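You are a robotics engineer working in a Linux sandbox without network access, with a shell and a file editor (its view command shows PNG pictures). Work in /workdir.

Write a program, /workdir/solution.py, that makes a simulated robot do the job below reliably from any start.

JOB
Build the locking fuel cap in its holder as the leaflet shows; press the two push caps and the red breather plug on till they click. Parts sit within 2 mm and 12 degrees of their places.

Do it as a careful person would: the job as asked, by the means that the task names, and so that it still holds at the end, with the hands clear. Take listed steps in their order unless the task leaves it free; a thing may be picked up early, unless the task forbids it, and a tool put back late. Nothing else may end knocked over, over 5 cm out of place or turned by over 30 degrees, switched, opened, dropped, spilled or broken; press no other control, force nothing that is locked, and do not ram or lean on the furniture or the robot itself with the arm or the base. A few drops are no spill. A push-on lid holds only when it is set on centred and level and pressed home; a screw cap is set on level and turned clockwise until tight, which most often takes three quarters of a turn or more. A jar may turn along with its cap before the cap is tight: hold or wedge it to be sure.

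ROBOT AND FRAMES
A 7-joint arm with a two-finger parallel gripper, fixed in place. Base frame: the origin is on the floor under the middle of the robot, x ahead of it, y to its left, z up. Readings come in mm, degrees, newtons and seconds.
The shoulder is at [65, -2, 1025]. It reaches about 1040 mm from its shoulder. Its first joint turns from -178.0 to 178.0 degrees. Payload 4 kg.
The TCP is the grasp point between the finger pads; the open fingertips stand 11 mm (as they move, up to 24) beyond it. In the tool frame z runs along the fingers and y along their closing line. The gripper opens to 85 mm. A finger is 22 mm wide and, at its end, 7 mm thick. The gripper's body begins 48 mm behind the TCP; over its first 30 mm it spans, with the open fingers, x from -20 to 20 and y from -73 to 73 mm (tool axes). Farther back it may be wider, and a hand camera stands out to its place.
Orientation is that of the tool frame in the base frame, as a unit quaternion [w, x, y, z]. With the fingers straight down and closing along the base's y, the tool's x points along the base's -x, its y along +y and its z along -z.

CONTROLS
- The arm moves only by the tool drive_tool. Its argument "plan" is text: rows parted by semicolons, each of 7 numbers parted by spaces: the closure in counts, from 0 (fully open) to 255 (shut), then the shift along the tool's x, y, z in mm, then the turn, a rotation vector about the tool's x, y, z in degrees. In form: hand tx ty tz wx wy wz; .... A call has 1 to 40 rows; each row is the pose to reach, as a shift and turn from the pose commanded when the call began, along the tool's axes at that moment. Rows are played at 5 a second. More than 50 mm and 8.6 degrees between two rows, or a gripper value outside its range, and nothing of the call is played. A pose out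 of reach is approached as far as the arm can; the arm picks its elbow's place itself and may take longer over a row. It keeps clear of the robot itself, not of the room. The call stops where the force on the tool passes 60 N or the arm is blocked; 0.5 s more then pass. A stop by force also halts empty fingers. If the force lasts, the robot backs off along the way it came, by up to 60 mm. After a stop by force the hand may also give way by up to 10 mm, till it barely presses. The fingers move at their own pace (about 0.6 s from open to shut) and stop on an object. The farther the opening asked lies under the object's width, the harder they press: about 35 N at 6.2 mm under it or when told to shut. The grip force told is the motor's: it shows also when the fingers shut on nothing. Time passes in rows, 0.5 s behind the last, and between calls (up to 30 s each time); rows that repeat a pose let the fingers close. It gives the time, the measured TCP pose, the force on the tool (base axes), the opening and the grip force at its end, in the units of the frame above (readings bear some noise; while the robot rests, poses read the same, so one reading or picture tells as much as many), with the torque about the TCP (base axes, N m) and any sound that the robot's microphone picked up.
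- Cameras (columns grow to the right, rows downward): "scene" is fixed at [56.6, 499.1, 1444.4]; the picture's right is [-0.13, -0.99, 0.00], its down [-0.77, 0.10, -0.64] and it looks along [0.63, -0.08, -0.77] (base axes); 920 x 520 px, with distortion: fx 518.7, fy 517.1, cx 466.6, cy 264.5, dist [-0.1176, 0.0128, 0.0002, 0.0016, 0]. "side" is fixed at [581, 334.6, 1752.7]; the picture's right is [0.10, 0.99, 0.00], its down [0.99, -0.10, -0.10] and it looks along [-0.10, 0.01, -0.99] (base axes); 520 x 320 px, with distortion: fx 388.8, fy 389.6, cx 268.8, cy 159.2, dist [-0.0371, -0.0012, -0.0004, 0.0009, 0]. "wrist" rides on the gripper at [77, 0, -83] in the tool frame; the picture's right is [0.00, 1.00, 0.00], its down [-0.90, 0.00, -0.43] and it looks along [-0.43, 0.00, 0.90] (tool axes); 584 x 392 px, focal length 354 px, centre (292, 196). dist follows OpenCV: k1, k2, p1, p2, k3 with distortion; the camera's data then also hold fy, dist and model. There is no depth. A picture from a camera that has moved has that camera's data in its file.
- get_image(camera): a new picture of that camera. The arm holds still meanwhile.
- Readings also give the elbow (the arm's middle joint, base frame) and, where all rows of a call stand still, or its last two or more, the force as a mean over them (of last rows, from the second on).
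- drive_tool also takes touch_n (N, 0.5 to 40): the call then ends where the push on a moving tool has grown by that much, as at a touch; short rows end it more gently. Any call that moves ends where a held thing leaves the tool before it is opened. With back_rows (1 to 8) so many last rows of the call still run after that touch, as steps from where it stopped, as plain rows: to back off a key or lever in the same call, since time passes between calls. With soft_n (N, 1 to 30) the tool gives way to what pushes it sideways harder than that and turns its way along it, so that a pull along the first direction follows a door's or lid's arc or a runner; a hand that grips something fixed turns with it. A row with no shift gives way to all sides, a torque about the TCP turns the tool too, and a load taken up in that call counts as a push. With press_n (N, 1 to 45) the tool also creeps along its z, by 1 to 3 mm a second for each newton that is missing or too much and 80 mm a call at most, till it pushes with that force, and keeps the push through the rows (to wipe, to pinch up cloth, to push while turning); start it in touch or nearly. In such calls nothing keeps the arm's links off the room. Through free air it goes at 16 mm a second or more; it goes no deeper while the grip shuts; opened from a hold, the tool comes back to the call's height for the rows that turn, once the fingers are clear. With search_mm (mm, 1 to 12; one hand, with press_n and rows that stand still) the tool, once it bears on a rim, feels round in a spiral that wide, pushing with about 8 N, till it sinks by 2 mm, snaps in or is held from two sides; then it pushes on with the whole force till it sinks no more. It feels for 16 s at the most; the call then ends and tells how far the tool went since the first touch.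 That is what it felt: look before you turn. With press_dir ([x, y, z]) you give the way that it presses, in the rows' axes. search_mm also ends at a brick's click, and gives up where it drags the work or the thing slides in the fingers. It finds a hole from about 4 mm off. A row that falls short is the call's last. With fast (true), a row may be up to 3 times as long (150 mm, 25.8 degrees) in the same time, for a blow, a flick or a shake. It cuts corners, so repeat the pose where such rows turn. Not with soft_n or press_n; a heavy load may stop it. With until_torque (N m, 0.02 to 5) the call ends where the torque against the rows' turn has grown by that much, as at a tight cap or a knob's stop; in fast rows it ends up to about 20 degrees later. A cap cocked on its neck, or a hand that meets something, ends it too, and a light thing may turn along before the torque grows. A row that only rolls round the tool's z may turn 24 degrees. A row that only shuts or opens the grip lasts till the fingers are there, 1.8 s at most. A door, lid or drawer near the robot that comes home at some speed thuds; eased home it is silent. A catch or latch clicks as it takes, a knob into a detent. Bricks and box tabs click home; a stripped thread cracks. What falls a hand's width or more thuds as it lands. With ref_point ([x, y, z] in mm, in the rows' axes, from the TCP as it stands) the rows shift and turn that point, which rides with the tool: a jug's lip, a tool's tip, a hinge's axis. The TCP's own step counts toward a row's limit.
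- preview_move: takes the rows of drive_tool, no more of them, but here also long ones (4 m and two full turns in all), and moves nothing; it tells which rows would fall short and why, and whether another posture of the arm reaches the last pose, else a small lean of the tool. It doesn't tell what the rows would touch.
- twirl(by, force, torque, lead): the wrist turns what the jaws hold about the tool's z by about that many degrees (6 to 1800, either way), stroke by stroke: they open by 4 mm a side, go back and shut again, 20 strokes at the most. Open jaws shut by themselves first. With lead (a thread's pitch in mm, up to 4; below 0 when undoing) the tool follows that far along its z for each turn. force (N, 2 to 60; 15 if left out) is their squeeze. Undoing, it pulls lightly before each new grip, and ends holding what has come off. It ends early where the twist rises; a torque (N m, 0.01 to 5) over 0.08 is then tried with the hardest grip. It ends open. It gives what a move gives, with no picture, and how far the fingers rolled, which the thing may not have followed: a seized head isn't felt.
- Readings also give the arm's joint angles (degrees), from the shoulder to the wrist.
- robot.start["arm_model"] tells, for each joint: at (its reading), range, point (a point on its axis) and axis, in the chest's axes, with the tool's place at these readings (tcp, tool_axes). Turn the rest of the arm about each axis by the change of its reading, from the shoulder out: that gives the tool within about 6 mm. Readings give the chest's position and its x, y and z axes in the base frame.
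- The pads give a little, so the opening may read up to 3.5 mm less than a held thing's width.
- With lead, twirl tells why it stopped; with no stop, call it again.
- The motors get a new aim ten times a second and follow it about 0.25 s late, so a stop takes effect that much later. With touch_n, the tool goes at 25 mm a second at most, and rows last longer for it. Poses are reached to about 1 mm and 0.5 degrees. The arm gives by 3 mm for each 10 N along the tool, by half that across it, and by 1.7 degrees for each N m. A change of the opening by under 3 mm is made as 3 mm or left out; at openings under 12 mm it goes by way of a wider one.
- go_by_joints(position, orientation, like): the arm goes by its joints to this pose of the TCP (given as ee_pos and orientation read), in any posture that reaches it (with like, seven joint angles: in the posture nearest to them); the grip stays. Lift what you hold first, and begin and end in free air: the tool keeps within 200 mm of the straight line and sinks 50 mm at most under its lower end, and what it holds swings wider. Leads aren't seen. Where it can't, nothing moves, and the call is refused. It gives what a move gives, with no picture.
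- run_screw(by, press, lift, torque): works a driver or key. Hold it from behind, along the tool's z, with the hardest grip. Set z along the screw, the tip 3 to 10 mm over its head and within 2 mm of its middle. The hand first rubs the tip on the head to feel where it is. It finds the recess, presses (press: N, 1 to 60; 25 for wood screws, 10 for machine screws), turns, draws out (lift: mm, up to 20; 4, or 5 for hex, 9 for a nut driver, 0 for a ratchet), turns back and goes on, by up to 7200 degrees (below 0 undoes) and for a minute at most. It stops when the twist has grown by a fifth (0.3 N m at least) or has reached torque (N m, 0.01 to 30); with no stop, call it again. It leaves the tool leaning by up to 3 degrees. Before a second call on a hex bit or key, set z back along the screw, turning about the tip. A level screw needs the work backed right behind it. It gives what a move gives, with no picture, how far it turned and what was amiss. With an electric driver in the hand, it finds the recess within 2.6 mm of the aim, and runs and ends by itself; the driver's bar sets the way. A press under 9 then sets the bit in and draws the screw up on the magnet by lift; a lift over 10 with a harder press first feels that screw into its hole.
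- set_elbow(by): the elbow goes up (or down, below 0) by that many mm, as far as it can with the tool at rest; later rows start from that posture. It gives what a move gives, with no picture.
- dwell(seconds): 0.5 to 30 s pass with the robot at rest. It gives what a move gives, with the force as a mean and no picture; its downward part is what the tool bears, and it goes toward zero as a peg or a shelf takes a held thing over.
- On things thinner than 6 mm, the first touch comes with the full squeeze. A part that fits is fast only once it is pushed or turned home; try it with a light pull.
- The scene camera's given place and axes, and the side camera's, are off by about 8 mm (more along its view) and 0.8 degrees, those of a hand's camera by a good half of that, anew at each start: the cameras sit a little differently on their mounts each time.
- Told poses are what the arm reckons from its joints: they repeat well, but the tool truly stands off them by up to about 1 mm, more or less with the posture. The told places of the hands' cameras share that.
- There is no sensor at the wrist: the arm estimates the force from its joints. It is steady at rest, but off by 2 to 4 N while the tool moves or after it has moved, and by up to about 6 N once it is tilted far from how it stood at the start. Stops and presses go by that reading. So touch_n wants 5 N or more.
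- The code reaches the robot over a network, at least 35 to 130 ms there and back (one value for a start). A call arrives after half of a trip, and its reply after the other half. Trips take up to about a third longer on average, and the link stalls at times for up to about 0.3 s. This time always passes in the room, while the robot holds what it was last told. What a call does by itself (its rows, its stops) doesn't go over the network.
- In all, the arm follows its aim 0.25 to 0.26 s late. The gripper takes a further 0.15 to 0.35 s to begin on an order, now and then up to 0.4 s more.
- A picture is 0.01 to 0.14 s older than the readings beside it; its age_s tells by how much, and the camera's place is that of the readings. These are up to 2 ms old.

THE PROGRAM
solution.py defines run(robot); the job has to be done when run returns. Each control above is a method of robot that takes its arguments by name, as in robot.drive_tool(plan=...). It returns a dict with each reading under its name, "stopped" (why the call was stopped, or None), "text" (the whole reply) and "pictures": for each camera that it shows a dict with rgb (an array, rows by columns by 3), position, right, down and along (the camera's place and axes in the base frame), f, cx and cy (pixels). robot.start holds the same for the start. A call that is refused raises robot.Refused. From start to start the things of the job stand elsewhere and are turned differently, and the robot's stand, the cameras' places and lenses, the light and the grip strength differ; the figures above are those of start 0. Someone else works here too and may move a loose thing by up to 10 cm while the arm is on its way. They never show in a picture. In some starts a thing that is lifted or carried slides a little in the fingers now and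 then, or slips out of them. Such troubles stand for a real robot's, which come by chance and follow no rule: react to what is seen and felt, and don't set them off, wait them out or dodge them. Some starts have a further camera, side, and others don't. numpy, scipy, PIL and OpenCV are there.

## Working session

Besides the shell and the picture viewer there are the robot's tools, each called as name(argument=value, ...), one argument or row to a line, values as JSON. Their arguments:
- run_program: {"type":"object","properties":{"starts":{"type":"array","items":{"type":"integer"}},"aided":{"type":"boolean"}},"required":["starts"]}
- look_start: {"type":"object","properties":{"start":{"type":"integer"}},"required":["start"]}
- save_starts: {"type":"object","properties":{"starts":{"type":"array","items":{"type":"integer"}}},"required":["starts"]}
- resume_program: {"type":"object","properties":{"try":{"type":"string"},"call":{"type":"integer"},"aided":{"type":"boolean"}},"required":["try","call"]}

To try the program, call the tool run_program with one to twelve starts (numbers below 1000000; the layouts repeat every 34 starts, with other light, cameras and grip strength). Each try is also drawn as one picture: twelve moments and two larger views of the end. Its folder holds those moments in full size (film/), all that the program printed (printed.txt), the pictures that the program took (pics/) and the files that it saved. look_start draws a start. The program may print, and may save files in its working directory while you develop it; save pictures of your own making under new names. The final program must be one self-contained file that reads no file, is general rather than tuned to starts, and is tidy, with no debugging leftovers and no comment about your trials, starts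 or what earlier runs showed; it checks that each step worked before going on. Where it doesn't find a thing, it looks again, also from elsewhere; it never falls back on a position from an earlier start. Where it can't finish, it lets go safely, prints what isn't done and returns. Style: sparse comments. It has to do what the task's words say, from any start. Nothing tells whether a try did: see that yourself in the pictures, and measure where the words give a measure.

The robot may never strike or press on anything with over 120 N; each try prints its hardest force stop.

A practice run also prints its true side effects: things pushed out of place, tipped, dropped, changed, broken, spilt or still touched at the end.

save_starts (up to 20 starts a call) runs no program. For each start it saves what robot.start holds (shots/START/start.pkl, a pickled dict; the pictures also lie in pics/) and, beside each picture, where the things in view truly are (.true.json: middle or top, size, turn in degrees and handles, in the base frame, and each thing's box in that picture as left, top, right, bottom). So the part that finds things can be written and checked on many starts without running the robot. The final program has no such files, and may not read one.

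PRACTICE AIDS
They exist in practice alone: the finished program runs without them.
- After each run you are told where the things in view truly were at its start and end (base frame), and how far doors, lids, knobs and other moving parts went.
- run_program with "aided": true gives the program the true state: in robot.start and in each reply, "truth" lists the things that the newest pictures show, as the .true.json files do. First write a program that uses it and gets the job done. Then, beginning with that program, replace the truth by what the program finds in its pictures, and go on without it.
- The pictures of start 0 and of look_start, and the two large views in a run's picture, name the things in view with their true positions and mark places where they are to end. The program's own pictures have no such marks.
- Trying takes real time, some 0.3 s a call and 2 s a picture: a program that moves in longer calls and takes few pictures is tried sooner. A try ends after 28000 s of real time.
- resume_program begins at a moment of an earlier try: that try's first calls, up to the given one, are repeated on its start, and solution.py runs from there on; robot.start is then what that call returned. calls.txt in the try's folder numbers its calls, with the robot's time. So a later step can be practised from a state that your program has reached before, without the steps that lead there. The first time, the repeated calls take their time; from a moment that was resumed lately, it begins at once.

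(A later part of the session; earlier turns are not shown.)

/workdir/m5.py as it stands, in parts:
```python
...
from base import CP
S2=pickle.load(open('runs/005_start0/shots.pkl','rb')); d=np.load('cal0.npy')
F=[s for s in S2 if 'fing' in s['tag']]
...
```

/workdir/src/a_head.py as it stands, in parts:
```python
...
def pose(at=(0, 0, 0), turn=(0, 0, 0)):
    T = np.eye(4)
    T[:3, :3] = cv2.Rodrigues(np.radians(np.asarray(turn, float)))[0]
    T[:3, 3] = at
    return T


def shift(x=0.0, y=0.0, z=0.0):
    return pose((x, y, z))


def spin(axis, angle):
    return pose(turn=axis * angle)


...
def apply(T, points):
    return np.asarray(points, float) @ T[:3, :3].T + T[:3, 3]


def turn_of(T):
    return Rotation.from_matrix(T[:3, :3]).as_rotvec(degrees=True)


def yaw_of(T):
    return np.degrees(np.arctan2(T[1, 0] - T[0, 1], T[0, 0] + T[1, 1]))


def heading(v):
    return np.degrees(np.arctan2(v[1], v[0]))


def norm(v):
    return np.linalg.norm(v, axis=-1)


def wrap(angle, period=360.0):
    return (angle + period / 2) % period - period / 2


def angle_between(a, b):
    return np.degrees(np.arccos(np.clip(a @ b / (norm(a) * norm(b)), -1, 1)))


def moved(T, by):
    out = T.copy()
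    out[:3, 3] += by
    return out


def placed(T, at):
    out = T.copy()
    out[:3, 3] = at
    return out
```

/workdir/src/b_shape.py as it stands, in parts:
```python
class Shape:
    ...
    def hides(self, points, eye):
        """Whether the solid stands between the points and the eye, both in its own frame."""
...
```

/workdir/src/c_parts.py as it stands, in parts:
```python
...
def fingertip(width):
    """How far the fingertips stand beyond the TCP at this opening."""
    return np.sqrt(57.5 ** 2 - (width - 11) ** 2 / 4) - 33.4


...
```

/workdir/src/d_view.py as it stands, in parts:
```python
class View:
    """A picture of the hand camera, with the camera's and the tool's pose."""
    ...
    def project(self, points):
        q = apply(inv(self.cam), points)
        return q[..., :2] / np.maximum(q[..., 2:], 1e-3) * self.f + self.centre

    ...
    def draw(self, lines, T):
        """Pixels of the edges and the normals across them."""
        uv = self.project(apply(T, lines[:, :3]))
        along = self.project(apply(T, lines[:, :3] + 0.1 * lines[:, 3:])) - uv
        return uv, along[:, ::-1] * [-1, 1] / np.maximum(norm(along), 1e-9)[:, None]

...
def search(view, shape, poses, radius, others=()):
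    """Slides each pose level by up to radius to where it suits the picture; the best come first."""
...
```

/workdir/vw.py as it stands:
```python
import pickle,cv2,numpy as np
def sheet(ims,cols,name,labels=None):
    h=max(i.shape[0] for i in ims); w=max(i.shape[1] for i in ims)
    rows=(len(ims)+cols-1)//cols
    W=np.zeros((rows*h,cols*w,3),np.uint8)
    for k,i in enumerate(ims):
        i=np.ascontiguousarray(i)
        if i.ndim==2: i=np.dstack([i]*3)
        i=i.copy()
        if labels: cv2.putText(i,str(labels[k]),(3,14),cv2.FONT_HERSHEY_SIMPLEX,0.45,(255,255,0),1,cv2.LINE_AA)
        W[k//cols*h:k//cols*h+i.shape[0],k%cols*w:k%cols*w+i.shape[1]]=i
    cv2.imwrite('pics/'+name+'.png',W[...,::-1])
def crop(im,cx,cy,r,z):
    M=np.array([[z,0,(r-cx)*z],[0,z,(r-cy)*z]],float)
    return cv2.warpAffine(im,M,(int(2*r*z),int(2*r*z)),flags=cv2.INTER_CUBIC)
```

run_program(
  starts=[0],
)

```text
start 0: the program ran to its end; ended at 41 s after 73 calls; force stops 0; side effects: none; picture: runs/007_start0/film.png
truly, at the start (base frame, mm): fuel cap barrel middle [412.0, 339.0, 755.0], turned -75.0 degrees; seal spring middle [364.0, 548.0, 763.0], turned -58.0 degrees; seal plate middle [415.0, 466.0, 761.0], turned -58.0 degrees; rubber gasket middle [282.0, 497.0, 762.0], turned -58.0 degrees; latch body middle [503.0, 573.0, 749.0], turned 21.0 degrees; drive cam middle [602.0, 267.0, 745.0], turned -11.0 degrees; brass latch middle [717.0, 197.0, 757.0], turned -50.0 degrees; brass latch middle [748.0, 148.0, 757.0], turned -64.0 degrees; latch cover middle [748.0, 249.0, 761.0], turned -48.0 degrees; push cap middle [491.0, 318.0, 745.0], turned 162.0 degrees; push cap middle [486.0, 269.0, 745.0], turned 7.0 degrees; breather plug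 middle [571.0, 458.0, 746.0], turned 97.0 degrees; ring board middle [348.0, 481.0, 751.0], turned -58.0 degrees
truly, at the end (base frame, mm): fuel cap barrel middle [412.0, 339.0, 755.0], turned -75.0 degrees; seal spring middle [364.0, 548.0, 763.0], turned -58.0 degrees; seal plate middle [415.0, 466.0, 761.0], turned -58.0 degrees; rubber gasket middle [282.0, 497.0, 762.0], turned -58.0 degrees; latch body middle [503.0, 573.0, 749.0], turned 21.0 degrees; drive cam middle [602.0, 267.0, 745.0], turned -11.0 degrees; brass latch middle [717.0, 197.0, 757.0], turned -50.0 degrees; brass latch middle [748.0, 148.0, 757.0], turned -64.0 degrees; latch cover middle [748.0, 249.0, 761.0], turned -48.0 degrees; push cap middle [491.0, 318.0, 745.0], turned 162.0 degrees; push cap middle [486.0, 269.0, 745.0], turned 7.0 degrees; breather plug middle [571.0, 458.0, 746.0], turned 97.0 degrees; fuel cap shell middle [557.0, 359.0, 771.0], turned -45.0 degrees; ring board middle [348.0, 481.0, 751.0], turned -58.0 degrees; latch board middle [733.0, 175.0, 751.0], turned -58.0 degrees; leaflet middle [692.0, 647.0, 873.0], turned -44.0 degrees
```

```bash
cd /workdir; cat > lib.py <<'E'
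import glob,pickle,time
exec(''.join(open(f).read() for f in sorted(glob.glob('/workdir/src/*.py'))))
from vw import sheet,crop
np.set_printoptions(suppress=True,precision=2,linewidth=220)
def overlay(v,items,r=None,out=400,others=()):
    uv=[v.draw(v.edges(s,T,others),T)[0] for s,T in items]; al=np.vstack(uv)
    c=(al.min(0)+al.max(0))/2 if len(al) else v.project(items[0][1][:3,3]); r=r or max(np.ptp(al,axis=0).max()/2+10,24); z=out/2/r
    im=crop(np.uint8(np.clip(v.rgb*1.3,0,255)),*c,r,z).copy()
    for k,u in enumerate(uv):
        for p in (u-c+r)*z: cv2.circle(im,(int(p[0]*16),int(p[1]*16)),11,[(255,0,255),(0,255,0),(0,255,255),(255,128,0)][k%4],-1,cv2.LINE_AA,4)
    return im
E
cat > m9.py <<'E'
from lib import *
S=pickle.load(open('runs/007_start0/shots.pkl','rb')); d=np.load('cal0.npy'); D=pose(d[:3],d[3:])
H=pose((557.33,359.03,740.2),Z*-45.05); Sh=H@shift(z=8)
M=pose((76,-.08,-83.4)); a=np.radians(25.58); M[:3,:3]=np.array([[0,1,0],[-np.cos(a),0,-np.sin(a)],[-np.sin(a),0,np.cos(a)]]).T
class Group:
    def __init__(s,items): s.items=items
    def edges(s,eye):
        out=[]
        for i,(sh,T) in enumerate(s.items):
            l=sh.edges(apply(inv(T),eye)); l=np.c_[apply(T,l[:,:3]),l[:,3:]@T[:3,:3].T]
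            for j,(s2,T2) in enumerate(s.items):
                if j!=i: l=l[~s2.hides(apply(inv(T2),l[:,:3]),apply(inv(T2),eye))]
            out.append(l)
        return np.vstack(out)
G=Group([(HOLDER,np.eye(4)),(SHELL,shift(z=8))])
for s in S:
    v=View(s,s['w']); v.cam=v.told@D; v.tool=v.told@inv(M)
    t=time.time(); T,q=fit([v],G,H,[2,2,2,.5,.5,.5]); t=time.time()-t
    true=H@inv(T)@v.tool; C=pose(s['cp']); C[:3,:3]=s['cR']
    print(s['cp'],'true',true[:3,3]-s['cp'],turn_of(true@inv(C)),'ee',s['p']-s['cp'],'camtool',v.tool[:3,3]-s['cp'],turn_of(v.tool@inv(C)),round(q,2),round(t,2))
sheet([overlay(v,[(G,T)],out=900)],1,'a')
E
python3 m9.py
```

```text
[557. 359. 845.] true [ 0.13 -0.08 -0.6 ] [ 0.11  0.14 -0.49] ee [-0.3  0.1 -0.3] camtool [-0.31  0.29 -0.32] [-0.03 -0.05 -0.09] 0.8 0.04
[557. 359. 845.] true [ 0.05  0.02 -0.54] [ 0.05  0.04 -0.54] ee [-0.2  0.2 -0.2] camtool [-0.19  0.3  -0.32] [-0.02 -0.06 -0.09] 0.8 0.03
[557.2 359.  845. ] true [-0.09 -0.07 -0.56] [ 0.1   0.1  -0.48] ee [-0.4  0.2 -0.2] camtool [-0.4   0.29 -0.32] [-0.03 -0.06 -0.09] 0.8 0.03
[557.4 359.  845. ] true [ 0.67 -0.23 -0.69] [ 0.09  0.06 -0.52] ee [ 0.5  0.1 -0.2] camtool [ 0.35  0.2  -0.35] [-0.01 -0.04 -0.11] 0.79 0.03
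[557.7 359.  845. ] true [ 0.28 -0.18 -0.57] [ 0.09  0.01 -0.57] ee [ 0.1  0.1 -0.2] camtool [-0.04  0.21 -0.25] [-0.   -0.05 -0.11] 0.79 0.03
[557.7 359.3 845. ] true [ 0.31 -0.46 -0.56] [ 0.07  0.04 -0.55] ee [ 0.1 -0.2 -0.2] camtool [-0.03 -0.09 -0.25] [-0.   -0.05 -0.11] 0.8 0.03
[557.7 359.6 845. ] true [ 0.34 -0.79 -0.49] [ 0.11  0.08 -0.52] ee [ 0.1 -0.5 -0.2] camtool [-0.03 -0.39 -0.24] [-0.   -0.06 -0.11] 0.8 0.03
[557.2 359.6 845. ] true [ 0.79 -0.77 -0.59] [ 0.1   0.03 -0.57] ee [ 0.6 -0.5 -0.2] camtool [ 0.48 -0.29 -0.24] [-0.   -0.06 -0.11] 0.79 0.03
[557.2 359.1 845. ] true [ 0.8  -0.28 -0.59] [ 0.1   0.04 -0.58] ee [ 0.6  0.  -0.2] camtool [ 0.46  0.21 -0.25] [-0.   -0.05 -0.11] 0.8 0.03
[556.2 360.1 845. ] true [ 0.97 -0.07 -0.37] [ 0.14  0.08 -0.48] ee [ 0.7  0.5 -0.1] camtool [ 0.6   0.41 -0.03] [-0.01 -0.07 -0.1 ] 0.81 0.03
[556.2 360.1 843. ] true [ 0.41 -0.28 -0.9 ] [-0.04  0.02 -0.62] ee [ 0.1  0.1 -0.5] camtool [ 0.22 -0.13 -0.25] [-0.02 -0.03 -0.12] 0.8 0.03
[556.2 360.1 839. ] true [ 0.84 -0.22 -0.84] [ 0.15  0.24 -0.47] ee [ 0.1  0.3 -0.5] camtool [ 0.35  0.28 -0.54] [-0.02 -0.04 -0.11] 0.81 0.03
[556.2 360.1 835. ] true [ 0.3  -0.05 -0.51] [-0.01 -0.01 -0.47] ee [-0.2  0.5  0. ] camtool [ 0.07  0.19 -0.04] [-0.02 -0.04 -0.1 ] 0.8 0.03
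[556.5 359.8 833. ] true [ 0.04  0.08 -0.61] [ 0.05  0.05 -0.62] ee [-0.1  0.4 -0.2] camtool [-0.15  0.38 -0.24] [-0.03 -0.03 -0.1 ] 0.81 0.03
[556.5 359.8 829. ] true [-0.09  0.23 -0.55] [-0.05 -0.03 -0.57] ee [-0.3  0.4  0. ] camtool [-0.45  0.27  0.07] [-0.03 -0.04 -0.11] 0.8 0.03
[556.5 359.8 839. ] true [ 0.19 -0.04 -0.3 ] [ 0.05  0.07 -0.64] ee [0.  0.1 0.2] camtool [-0.23  0.28 -0.03] [-0.02 -0.06 -0.12] 0.81 0.03
[556.5 359.8 829. ] true [ 0.26 -0.09 -0.14] [ 0.09  0.18 -0.4 ] ee [0.  0.1 0.2] camtool [-0.14  0.19  0.06] [-0.01 -0.05 -0.12] 0.79 0.03
[557. 359. 845.] true [ 0.09  0.31 -0.25] [-0.19 -0.33  0.13] ee [0.1 0.4 0.3] camtool [0.44 0.34 0.06] [-0.1  -0.14  0.02] 0.8 0.03
[557. 359. 845.] true [ 0.07  0.37 -0.15] [-0.21 -0.36  0.13] ee [0.1 0.4 0.4] camtool [0.44 0.35 0.15] [-0.09 -0.15  0.02] 0.8 0.03
[557.2 359.  845. ] true [-0.08  0.35 -0.17] [-0.19 -0.32  0.1 ] ee [-0.1  0.4  0.4] camtool [0.25 0.35 0.15] [-0.09 -0.14  0.02] 0.8 0.03
[557.4 359.  845. ] true [-0.3   0.35 -0.16] [-0.19 -0.34  0.11] ee [-0.3  0.4  0.4] camtool [0.05 0.35 0.15] [-0.09 -0.15  0.02] 0.8 0.03
[557.7 359.  845. ] true [-0.62  0.35 -0.2 ] [-0.2  -0.33  0.11] ee [-0.6  0.4  0.3] camtool [-0.25  0.35  0.05] [-0.09 -0.15  0.02] 0.8 0.03
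[557.7 359.3 845. ] true [-0.63  0.05 -0.18] [-0.2  -0.35  0.12] ee [-0.6  0.1  0.4] camtool [-0.25  0.05  0.05] [-0.09 -0.14  0.02] 0.8 0.03
[557.7 359.6 845. ] true [-0.57 -0.27 -0.16] [-0.18 -0.32  0.12] ee [-0.6 -0.2  0.4] camtool [-0.26 -0.25  0.15] [-0.09 -0.15  0.02] 0.8 0.03
[557.2 359.6 845. ] true [-0.14 -0.25 -0.19] [-0.2  -0.35  0.12] ee [-0.1 -0.2  0.3] camtool [ 0.25 -0.25  0.05] [-0.09 -0.14  0.02] 0.8 0.03
[557.2 359.1 845. ] true [-0.13  0.25 -0.17] [-0.2  -0.36  0.11] ee [0.  0.3 0.4] camtool [0.25 0.25 0.05] [-0.09 -0.15  0.02] 0.8 0.03
[556.2 360.1 845. ] true [ 0.64 -0.27 -0.19] [0.29 0.14 0.11] ee [0.2 0.2 0.2] camtool [0.22 0.55 0.27] [-0.09 -0.12  0.02] 0.8 0.03
[556.2 360.1 843. ] true [ 0.17  0.15 -0.36] [-0.08 -0.16  0.09] ee [0.1 0.5 0.1] camtool [0.4  0.15 0.08] [-0.11 -0.13 -0.01] 0.81 0.04
[556.2 360.1 839. ] true [ 0.42  0.24 -0.53] [-0.08 -0.26 -0.14] ee [ 0.3  0.4 -0.2] camtool [ 0.73  0.48 -0.26] [-0.08 -0.14  0.01] 0.81 0.03
[556.2 360.1 835. ] true [-0.41  0.53 -0.29] [-0.16 -0.48  0.05] ee [-0.2  0.6  0.1] camtool [0.15 0.36 0.14] [-0.07 -0.14  0.04] 0.82 0.03
[556.5 359.8 833. ] true [-0.11  0.44 -0.22] [-0.09 -0.32 -0.1 ] ee [0.1 0.6 0.2] camtool [0.19 0.46 0.18] [-0.09 -0.11  0.02] 0.8 0.03
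[556.5 359.8 829. ] true [-0.    0.17 -0.39] [ 0.02 -0.11 -0.12] ee [-0.2  0.6  0.1] camtool [ 0.09  0.53 -0.1 ] [-0.1  -0.1   0.02] 0.81 0.03
[556.5 359.8 839. ] true [ 0.47 -0.15 -0.82] [-0.07 -0.21  0.13] ee [ 0.2  0.  -0.3] camtool [ 0.51  0.08 -0.45] [-0.09 -0.14 -0.01] 0.8 0.03
[556.5 359.8 829. ] true [ 0.09  0.16 -0.37] [0.13 0.08 0.02] ee [-0.2  0.6  0.1] camtool [-0.42  0.67 -0.01] [-0.09 -0.11  0.  ] 0.81 0.03
```

```bash
cd /workdir; cat >> src/b_shape.py <<'E'
class Group:
    """Shapes at fixed poses that act as one."""

    def __init__(self, items):
        self.items = items

    def hides(self, points, eye, but=None):
        hidden = np.zeros(len(points), bool)
        for k, (shape, T) in enumerate(self.items):
            if k != but:
                hidden |= shape.hides(apply(inv(T), points), apply(inv(T), eye))
        return hidden

    def edges(self, eye):
        found = []
        for k, (shape, T) in enumerate(self.items):
            lines = shape.edges(apply(inv(T), eye))
            lines = np.c_[apply(T, lines[:, :3]), lines[:, 3:] @ T[:3, :3].T]
            found.append(lines[~self.hides(lines[:, :3], eye, but=k)])
        return np.vstack(found)


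E
cat > src/e_arm.py <<'E'
DOWN = spin(Y, 180)


def hand_pose(at, yaw, lean=(0, 0, 0)):
    """The tool pointing down, turned by yaw, then swung by the level rotation vector lean."""
    return pose(at, lean) @ spin(Z, yaw) @ DOWN


def yaw_and_lean(T):
    axis = np.cross(-Z, T[:3, 2])
    lean = axis / max(norm(axis), 1e-9) * angle_between(-Z, T[:3, 2])
    return yaw_of(pose(turn=-lean) @ T @ DOWN), lean


class Arm:
    """Drives the tool to poses in the base frame and keeps track of what was commanded."""

    def __init__(self, robot):
        self.robot, self.closure = robot, 0
        self.read(robot.start)
        self.aim = self.now
        model = robot.start["arm_model"]
        joints = np.array(model["point"]) + robot.start["chest position"]
        self.base = np.r_[joints[0, :2], joints[1, 2]]
        self.upper, self.fore = norm(joints[3] - joints[1]), norm(joints[5] - joints[3])
        self.hand = norm(np.add(model["tcp"], robot.start["chest position"]) - joints[5])

    def read(self, reply):
        w, x, y, z = reply["orientation"]
        self.reply, self.width = reply, reply["gripper_width"]
        self.now = pose(reply["ee_pos"], Rotation.from_quat([x, y, z, w]).as_rotvec(degrees=True))

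    def posture(self, T):
        """With the elbow up: the reach to spare, the wrist's bend and the hand's roll at this pose."""
        to_wrist = T[:3, 3] - self.hand * T[:3, 2] - self.base
        span, out = norm(to_wrist), np.r_[to_wrist[:2], 0] / norm(to_wrist[:2])
        sag = np.arccos(np.clip((span ** 2 + self.fore ** 2 - self.upper ** 2) / (2 * span * self.fore), -1, 1))
        pitch = np.arctan2(to_wrist[2], to_wrist @ out) - sag
        bend = angle_between(out * np.cos(pitch) + Z * np.sin(pitch), T[:3, 2])
        return self.upper + self.fore - span, bend, wrap(180 + yaw_and_lean(T)[0] - heading(out))

    def reaches(self, T):
        spare, bend, _ = self.posture(T)
        return 8 < spare < 380 and 15 < bend < 112

    def play(self, poses, **how):
        """Plays the poses as rows; False if the call ended early."""
        for k in range(0, len(poses), 40):
            rows = [inv(self.aim) @ T for T in poses[k:k + 40]]
            plan = ";".join("%d %.2f %.2f %.2f %.3f %.3f %.3f" % (self.closure, *T[:3, 3], *turn_of(T)) for T in rows)
            self.read(self.robot.drive_tool(plan=plan, **how))
            self.aim = poses[k:k + 40][-1]
            if self.reply["stopped"] or "out of reach" in self.reply["text"]:
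                self.aim = self.now
                return False
        return True

    def line(self, start, end, step):
        """Rows from start to end that keep the wrist's roll inside its range."""
        (yaw0, lean0), (yaw1, lean1) = yaw_and_lean(start), yaw_and_lean(end)
        roll0, roll1 = self.posture(start)[2], self.posture(end)[2]
        if start is self.aim:
            roll0 += 360 * round((self.reply["joint angles"][6] - roll0) / 360)
        if abs(roll1 - roll0) > 340:
            roll1 = roll0
        turn = roll1 - roll0 + wrap(yaw1 - yaw0 - roll1 + roll0)
        way = end[:3, 3] - start[:3, 3]
        n = int(max(norm(way) / step, (abs(turn) + norm(lean1 - lean0)) / 8.3)) + 1
        return [hand_pose(start[:3, 3] + way * t, yaw0 + turn * t, lean0 + (lean1 - lean0) * t)
                for t in np.arange(1, n + 1) / n]

    def follow(self, poses, step=45.0):
        """Goes through the poses in free air."""
        rows = []
        for start, end in zip([self.aim] + poses, poses):
            rows += self.line(start, end, step)
        done = self.play(rows)
        miss = inv(self.aim) @ self.now
        trust = 1.0 if norm(miss[:3, 3]) > 1.3 or norm(turn_of(miss)) > 0.8 else 0.3
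        self.aim = self.aim @ pose(miss[:3, 3] * trust, turn_of(miss) * trust)
        return done

    def slide(self, by, step=10.0, **how):
        n = int(norm(np.asarray(by, float)) / step) + 1
        return self.play([moved(self.aim, np.multiply(by, (k + 1) / n)) for k in range(n)], **how)

    def grip(self, width):
        self.closure = int(np.clip(round(255 - 3 * width), 0, 255))
        self.play([self.aim] * 2)


E
cat > x1.py <<'E'
import pickle
class Exp:
    def __init__(s,robot):
        s.robot=robot; s.arm=Arm(robot); s.D=np.eye(4); s.mounts=[]; s.log=[]
    def look(s,tag=''):
        pic=s.robot.get_image(camera='wrist'); s.truth=pic.get('truth'); pic=pic['pictures']['wrist']; v=View(pic,s.arm.width); v.tool=s.arm.now
        s.mounts.append(inv(v.tool)@v.told); s.M=pose(np.mean([m[:3,3] for m in s.mounts],0),Rotation.from_matrix([m[:3,:3] for m in s.mounts]).mean().as_rotvec(degrees=True))
        v.cam=v.told@s.D; v.tool=v.told@inv(s.M); s.log.append(dict(pic,tag=tag,w=s.arm.width,now=s.arm.now,cam=v.cam,tool=v.tool,truth=s.truth)); return v
    def vp(s,at,d,yaw,tilt=0):
        T=spin(Z,yaw)@DOWN@spin(Y,tilt); return placed(T,np.array(at)-apply(T@s.M@s.D,[0,0,d]))
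    def go(s,T,h=835):
        a=s.arm; z=max(h,T[2,3]); ok=a.follow([placed(a.aim,[*a.aim[:2,3],max(a.aim[2,3],h)]),placed(T,[*T[:2,3],z]),T]) 
        if not ok: print('GO',a.reply['stopped'],a.reply['text'][-400:])
    def say(s,tag):
        r=s.arm.reply; extra=[l for l in r['text'].split('\n') if l.split(':')[0] not in('time_s','ee_pos','orientation','force','ft_torque','gripper_width','finger_force','joint angles','elbow','chest position','chest axes',"joints allow a turn about the tool's z of")]
        print('  ',tag,'err',s.arm.now[:3,3]-s.arm.aim[:3,3],'z',r['ee_pos'][2],'F',r['force'],'w',r['gripper_width'],r['finger_force'],extra)
    def calibrate(s,H):
        from scipy.optimize import least_squares
        G=Group([(HOLDER,np.eye(4)),(SHELL,shift(z=8))]); s.look(); V=[]
        for d,yaw,tilt in [(260,-30,10),(180,-30,0),(175,-90,25),(190,-150,0),(180,-90,0)]:
            s.go(s.vp(H[:3,3]+Z*25,d,yaw,tilt)); V.append(s.look('cal'))
        for rnd in range(2):
            seen=[]
            for v in V:
                v.cam=v.told@s.D; T=search(v,G,[H],15)[0][1] if rnd==0 else H
                T,q=fit([v],G,T,[5,5,8,1,1,1]); T,q=fit([v],G,T,[5,5,5,1,1,1]); seen.append(inv(v.cam)@T)
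            def res(x):
                out=[]
                for v,C in zip(V,seen):
                    E=inv(pose(x[6:9],Z*x[9]))@v.told@pose(x[:3],x[3:6])@C; out+=[E[:3,3]/.25,turn_of(E)/.2]
                return np.concatenate(out+[x[:3]/10,x[3:6]/.6])
            r=least_squares(res,np.r_[np.zeros(6),H[:3,3],yaw_of(H)],loss='soft_l1'); x=r.x; s.D=pose(x[:3],x[3:6]); H=pose(x[6:9],Z*x[9]); print('cal',x,r.fun.std())
        s.H=H; s.bench=H[2,3]; s.built=[(HOLDER,H),(SHELL,H@shift(z=8))]
    def register(s,v,others=()):
        G=Group([(sh,inv(s.H)@T) for sh,T in s.built]); T,q=fit([v],G,s.H,[.7,.7,.7,.15,.15,.4],others); C=s.H@inv(T); v.cam=C@v.cam; v.tool=C@v.tool; return C,q
def run(robot):
    np.set_printoptions(suppress=True,precision=2,linewidth=200)
    e=Exp(robot); a=e.arm; TR={}
    for t in robot.start['truth']: TR.setdefault(t['name'],[]).append(t)
    try:
        e.calibrate(pose((557,359,740),Z*-45))
        steps=[('barrel','fuel cap barrel',0,2.5,22.5,0,shift(z=3),23,11),('spring','seal spring',0,48.4,1.5,0,shift(z=3),16,3),('plate','seal plate',0,60,-1.5,0,shift(z=9),10,6),('gasket','rubber gasket',0,58,0,0,shift(z=11.3),7.7,2.5),
         ('body','latch body',0,42,4,90,shift(z=19),27,0),('cam','drive cam',0,13.2,6,90,shift(z=25.8),7.5,3),('latch','brass latch',0,14,5,0,shift(15,0,26),8,0),('latch','brass latch',1,14,5,0,spin(Z,180)@shift(15,0,26),8,0),
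         ('cover','latch cover',0,42,-2,0,shift(z=36.3),9.8,2),('cap','push cap',0,11.8,2,90,shift(0,POST,38.7),7.4,0),('cap','push cap',1,11.8,2,90,shift(0,-POST,38.7),7.4,0),('plug','breather plug',0,13.9,4.5,90,shift(z=36),2.8,0)]
        for name,tn,k,w,tipz,gy,seat,depth,drop in steps:
            print('==',name); sh=SHAPES[name]; t=TR[tn][k]; P=pose((*t['centre'][:2],t['foot_top_z'][0]+e.bench-740),Z*t['yaw'])
            if name=='latch': P=P@shift(-2.25)
            def pickyaw(y,at,per):
                az=heading(at-a.base); c=[y+per*i for i in range(-4,5)]; return min(c,key=lambda y:abs(y-az+95))
            rnd=name in('spring','plate','gasket','cap','plug')
            yaw=-60 if rnd else pickyaw(yaw_of(P)+gy,P[:3,3],180)
            e.go(e.vp(P[:3,3]+Z*8,160,yaw)); v=e.look(name+' pre'); P,q=fit([v],sh,search(v,sh,[P],4)[0][1],[2,2,.1,.05,.05,.01 if rnd else 4]); print('  seen',P[:3,3],yaw_of(P),q)
            if not rnd: yaw=pickyaw(yaw_of(P)+gy,P[:3,3],180)
            op=min(w+(14 if w<30 else 10),85); a.grip(op)
            G=hand_pose(apply(P,[4 if name=='latch' else 0,0,tipz+fingertip(w)]),yaw); a.follow([moved(G,Z*25)]); a.slide(G[:3,3]-a.aim[:3,3],8); e.say('down')
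            v=e.look(name+' at'); P2,q=fit([v],sh,P,[1,1,.05,.05,.05,.01 if rnd else 2]); print('  at',P2[:3,3]-P[:3,3],q)
            a.grip(w-2 if name=='gasket' else max(w-7,0)); e.say('grip'); held=inv(a.now)@P2; held[1,3]=0
            a.slide(Z*30); v=e.look(name+' up'); T,q=fit([v],sh,v.tool@held,[1,1,.1,.5,.5,2]); print('  held',(inv(v.tool)@T)[:3,3]-held[:3,3],turn_of(inv(v.tool@held)@T),q,a.width); held=inv(v.tool)@T
            S=e.built[1][1]@seat
            if rnd: y=pickyaw(yaw_of(e.built[1][1])+gy,S[:3,3],180); S=placed(spin(Z,y-yaw+yaw_of(P)),S[:3,3])
            elif name!='latch': S=min([S,S@spin(Z,180)],key=lambda S:abs(a.posture(S@inv(held))[2]-85))
            G=hand_pose((S@inv(held))[:3,3],yaw_and_lean(S@inv(held))[0])
            over=depth+(4 if name not in('spring','plate','gasket') else 3); e.go(moved(G,Z*max(over,48-seat[2,3])),h=850); a.follow([moved(G,Z*over)],10)
            v=e.look(name+' hover'); T,q=fit([v],sh,v.tool@held,[1,1,.1,.5,.5,2]); print('  held2',(inv(v.tool)@T)[:3,3]-held[:3,3],q); held=inv(v.tool)@T
            C,q=e.register(v,[(sh,T)]); T=v.tool@held; miss=S[:3,3]-T[:3,3]; print('  reg',apply(C,S[:3,3])-S[:3,3],q,'miss',miss,wrap(yaw_of(S)-yaw_of(T)))
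            goal=a.now[:3,3]+miss; dy=0 if rnd else wrap(yaw_of(S)-yaw_of(T))
            a.play([placed(spin(Z,dy)@a.aim,[*goal[:2],a.aim[2,3]])])
            z1=goal[2]+max(depth-3,drop); a.slide(Z*(z1-a.aim[2,3]),2); e.say('enter %.1f'%(a.now[2,3]-goal[2]))
            if a.now[2,3]-z1>1.2 and name not in('cap','plug'):
                a.play([a.aim],press_n=10,search_mm=2); e.say('search %.1f'%(a.now[2,3]-goal[2])); a.aim=a.now
            if name in('cap','plug'):
                a.slide(Z*(goal[2]-a.aim[2,3]),1); e.say('seat %.1f'%(a.now[2,3]-goal[2]))
                for i in range(5): a.slide(Z*-2.5,1); e.say('push %.1f'%(a.now[2,3]-goal[2]))
                a.slide(Z*(a.now[2,3]-a.aim[2,3]),3); e.say('ease %.1f'%(a.now[2,3]-goal[2]))
            else:
                a.slide(Z*(goal[2]+drop-a.aim[2,3]-(1 if drop==0 else 0)),1.5,touch_n=8); e.say('seat %.1f'%(a.now[2,3]-goal[2]))
            e.look(name+' in'); a.grip(a.width+4); e.say('open'); a.slide(Z*30,6); a.grip(70)
            V=[]
            for dy,tl in ((0,0),(-50,20)):
                y=yaw_of(e.H); e.go(e.vp(e.H[:3,3]+Z*35,160,y+dy,tl)); v=e.look(name+' check'); e.register(v,[(sh,S)]); V.append(v)
            Sh,q=fit(V,SHELL,e.built[1][1],[.5,.5,.05,.05,.05,2],[b for b in e.built if b[0] is not SHELL]+[(sh,S)]); print('  shell',(inv(e.H)@Sh)[:3,3],yaw_of(inv(e.H)@Sh),q); e.built[1]=(SHELL,Sh)
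            T,q=fit(V,sh,S,[1,1,2,1,1,.01 if rnd else 3],e.built); print('  seated',(inv(Sh)@T)[:3,3],turn_of(inv(S)@T),q,[(t['centre'],t['foot_top_z'],t['tilt']) for t in e.truth if t['name']==tn]); e.built.append((sh,T))
    finally:
        pickle.dump(e.log,open('shots.pkl','wb'))
E
cat src/*.py x1.py > solution.py
```

```text
(no output)
```

run_program(
  starts=[0],
  aided=true,
)

```text
start 0: the program ran to its end; ended at 512 s after 313 calls; force stops 4, the hardest at 64 N; side effects: fc body on the floor; picture: runs/008_start0/film.png
truly, at the start (base frame, mm): fuel cap barrel middle [412.0, 339.0, 755.0], turned -75.0 degrees; seal spring middle [364.0, 548.0, 763.0], turned -58.0 degrees; seal plate middle [415.0, 466.0, 761.0], turned -58.0 degrees; rubber gasket middle [282.0, 497.0, 762.0], turned -58.0 degrees; latch body middle [503.0, 573.0, 749.0], turned 21.0 degrees; drive cam middle [602.0, 267.0, 745.0], turned -11.0 degrees; brass latch middle [717.0, 197.0, 757.0], turned -50.0 degrees; brass latch middle [748.0, 148.0, 757.0], turned -64.0 degrees; latch cover middle [748.0, 249.0, 761.0], turned -48.0 degrees; push cap middle [491.0, 318.0, 745.0], turned 162.0 degrees; push cap middle [486.0, 269.0, 745.0], turned 7.0 degrees; breather plug middle [571.0, 458.0, 746.0], turned 97.0 degrees; ring board middle [348.0, 481.0, 751.0], turned -58.0 degrees
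truly, at the end (base frame, mm): fuel cap barrel middle [557.0, 279.0, 747.0], turned 32.0 degrees; seal spring middle [557.0, 360.0, 756.0], turned -34.0 degrees; seal plate middle [557.0, 360.0, 760.0], turned -39.0 degrees; rubber gasket middle [281.0, 496.0, 762.0], turned -60.0 degrees; latch body middle [103.0, -399.0, 21.0], turned 115.0 degrees; drive cam middle [494.0, 464.0, 745.0], turned 83.0 degrees; brass latch middle [572.0, 335.0, 768.0], turned -52.0 degrees; brass latch middle [540.0, 382.0, 768.0], turned 127.0 degrees; latch cover middle [602.0, 300.0, 746.0], turned -40.0 degrees; push cap middle [578.0, 377.0, 766.0], turned 88.0 degrees; push cap middle [465.0, 218.0, 745.0], turned 32.0 degrees; breather plug middle [556.0, 363.0, 777.0], turned 4.0 degrees; fuel cap shell middle [557.0, 360.0, 771.0], turned -54.0 degrees; latch board middle [733.0, 174.0, 751.0], turned -58.0 degrees; ring board middle [347.0, 481.0, 751.0], turned -58.0 degrees; leaflet middle [692.0, 647.0, 873.0], turned -44.0 degrees
.8] w 0.0 24.7 ['stops so far: 4, the hardest at 64 N']
   ease 7.0 err [0. 0. 0.] z 818.2 F [-0.1, 0.6, 1.7] w 3.9 0.0 ['stops so far: 4, the hardest at 64 N', 'stopped in row 7: the held thing left the tool; the commanded pose is now the measured one']
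   open err [ 0.1 -0.2  0. ] z 818.2 F [0.0, 1.0, 0.8] w 8.1 0.1 ['mean force: [0.04, 0.92, 0.9]', 'stops so far: 4, the hardest at 64 N']
  shell [-1.06  0.83  8.09] -6.744495259798651 0.623678241986441
  seated [  0.37 -15.02  37.26] [-0.02  0.05  0.  ] -0.11398119166625235 [([578.0, 377.0, 766.0], [761.0, 771.0], 0), ([465.0, 218.0, 745.0], [740.0, 749.0], 0)]
== plug
  seen [570.84 456.59 731.26] 97.00000008684067 0.8819935976421436
   down err [-0.04 -0.09  3.96] z 763.8 F [-0.3, -1.1, 7.9] w 28.3 1.3 ['stops so far: 4, the hardest at 64 N']
  at [-0.44 -0.37  0.  ] 0.4687680702449806
   grip err [-1.04  0.31  4.36] z 764.2 F [-2.4, -1.6, 9.6] w 13.6 34.6 ['mean force: [-1.95, -1.42, 8.92]', 'stops so far: 4, the hardest at 64 N']
  held [-0.32  0.15 -0.01] [ 0.02 -0.01  0.  ] 0.12209845580159 13.6
  held2 [0.28 0.31 0.  ] 0.12186456289780244
  reg [-0.59 -0.64 -1.61] 0.3335408036421933 miss [ 0.69  1.18 -3.34] -0.10705510693074416
   enter -0.1 err [-0.89 -0.28 -0.06] z 809.9 F [-0.1, 0.0, 0.6] w 13.6 34.8 ['stops so far: 4, the hardest at 64 N']
   seat 0.1 err [-0.69 -0.18  0.14] z 810.1 F [-0.1, 0.1, 0.6] w 13.6 34.9 ['mean force: [-0.09, 0.01, 0.55]', 'stops so far: 4, the hardest at 64 N']
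   push -2.0 err [-0.49  0.12  0.54] z 808.0 F [0.0, 0.2, 1.0] w 13.6 35.3 ['stops so far: 4, the hardest at 64 N']
   push -4.6 err [-0.39  0.02  0.44] z 805.4 F [0.0, 0.0, 0.8] w 13.6 35.3 ['stops so far: 4, the hardest at 64 N']
   push -6.8 err [-0.29  0.02  0.74] z 803.2 F [0.6, -0.7, 0.9] w 13.6 34.4 ['stops so far: 4, the hardest at 64 N']
   push -9.4 err [-0.09  0.32  0.64] z 800.6 F [0.3, -0.8, 0.6] w 13.6 35.1 ['stops so far: 4, the hardest at 64 N']
   push -12.0 err [-0.09  0.22  0.54] z 798.0 F [0.3, -0.6, 2.1] w 13.6 34.6 ['stops so far: 4, the hardest at 64 N']
   ease -12.1 err [-0.49  0.42 -0.1 ] z 797.9 F [0.3, -0.3, 0.4] w 13.6 34.6 ['stops so far: 4, the hardest at 64 N']
   open err [ 0.31 -0.38  0.5 ] z 798.5 F [1.9, -2.0, 1.1] w 17.7 1.2 ['mean force: [0.91, -1.23, 0.87]', 'stops so far: 4, the hardest at 64 N']
  shell [-1.09  0.85  8.09] -5.211599498147609 0.6139839585015786
  seated [ 0.3 -0.2 36. ] [ 0.17 -0.13 -0.  ] 0.14785098731481566 [([556.0, 363.0, 777.0], [771.0, 783.0], 0)]
```

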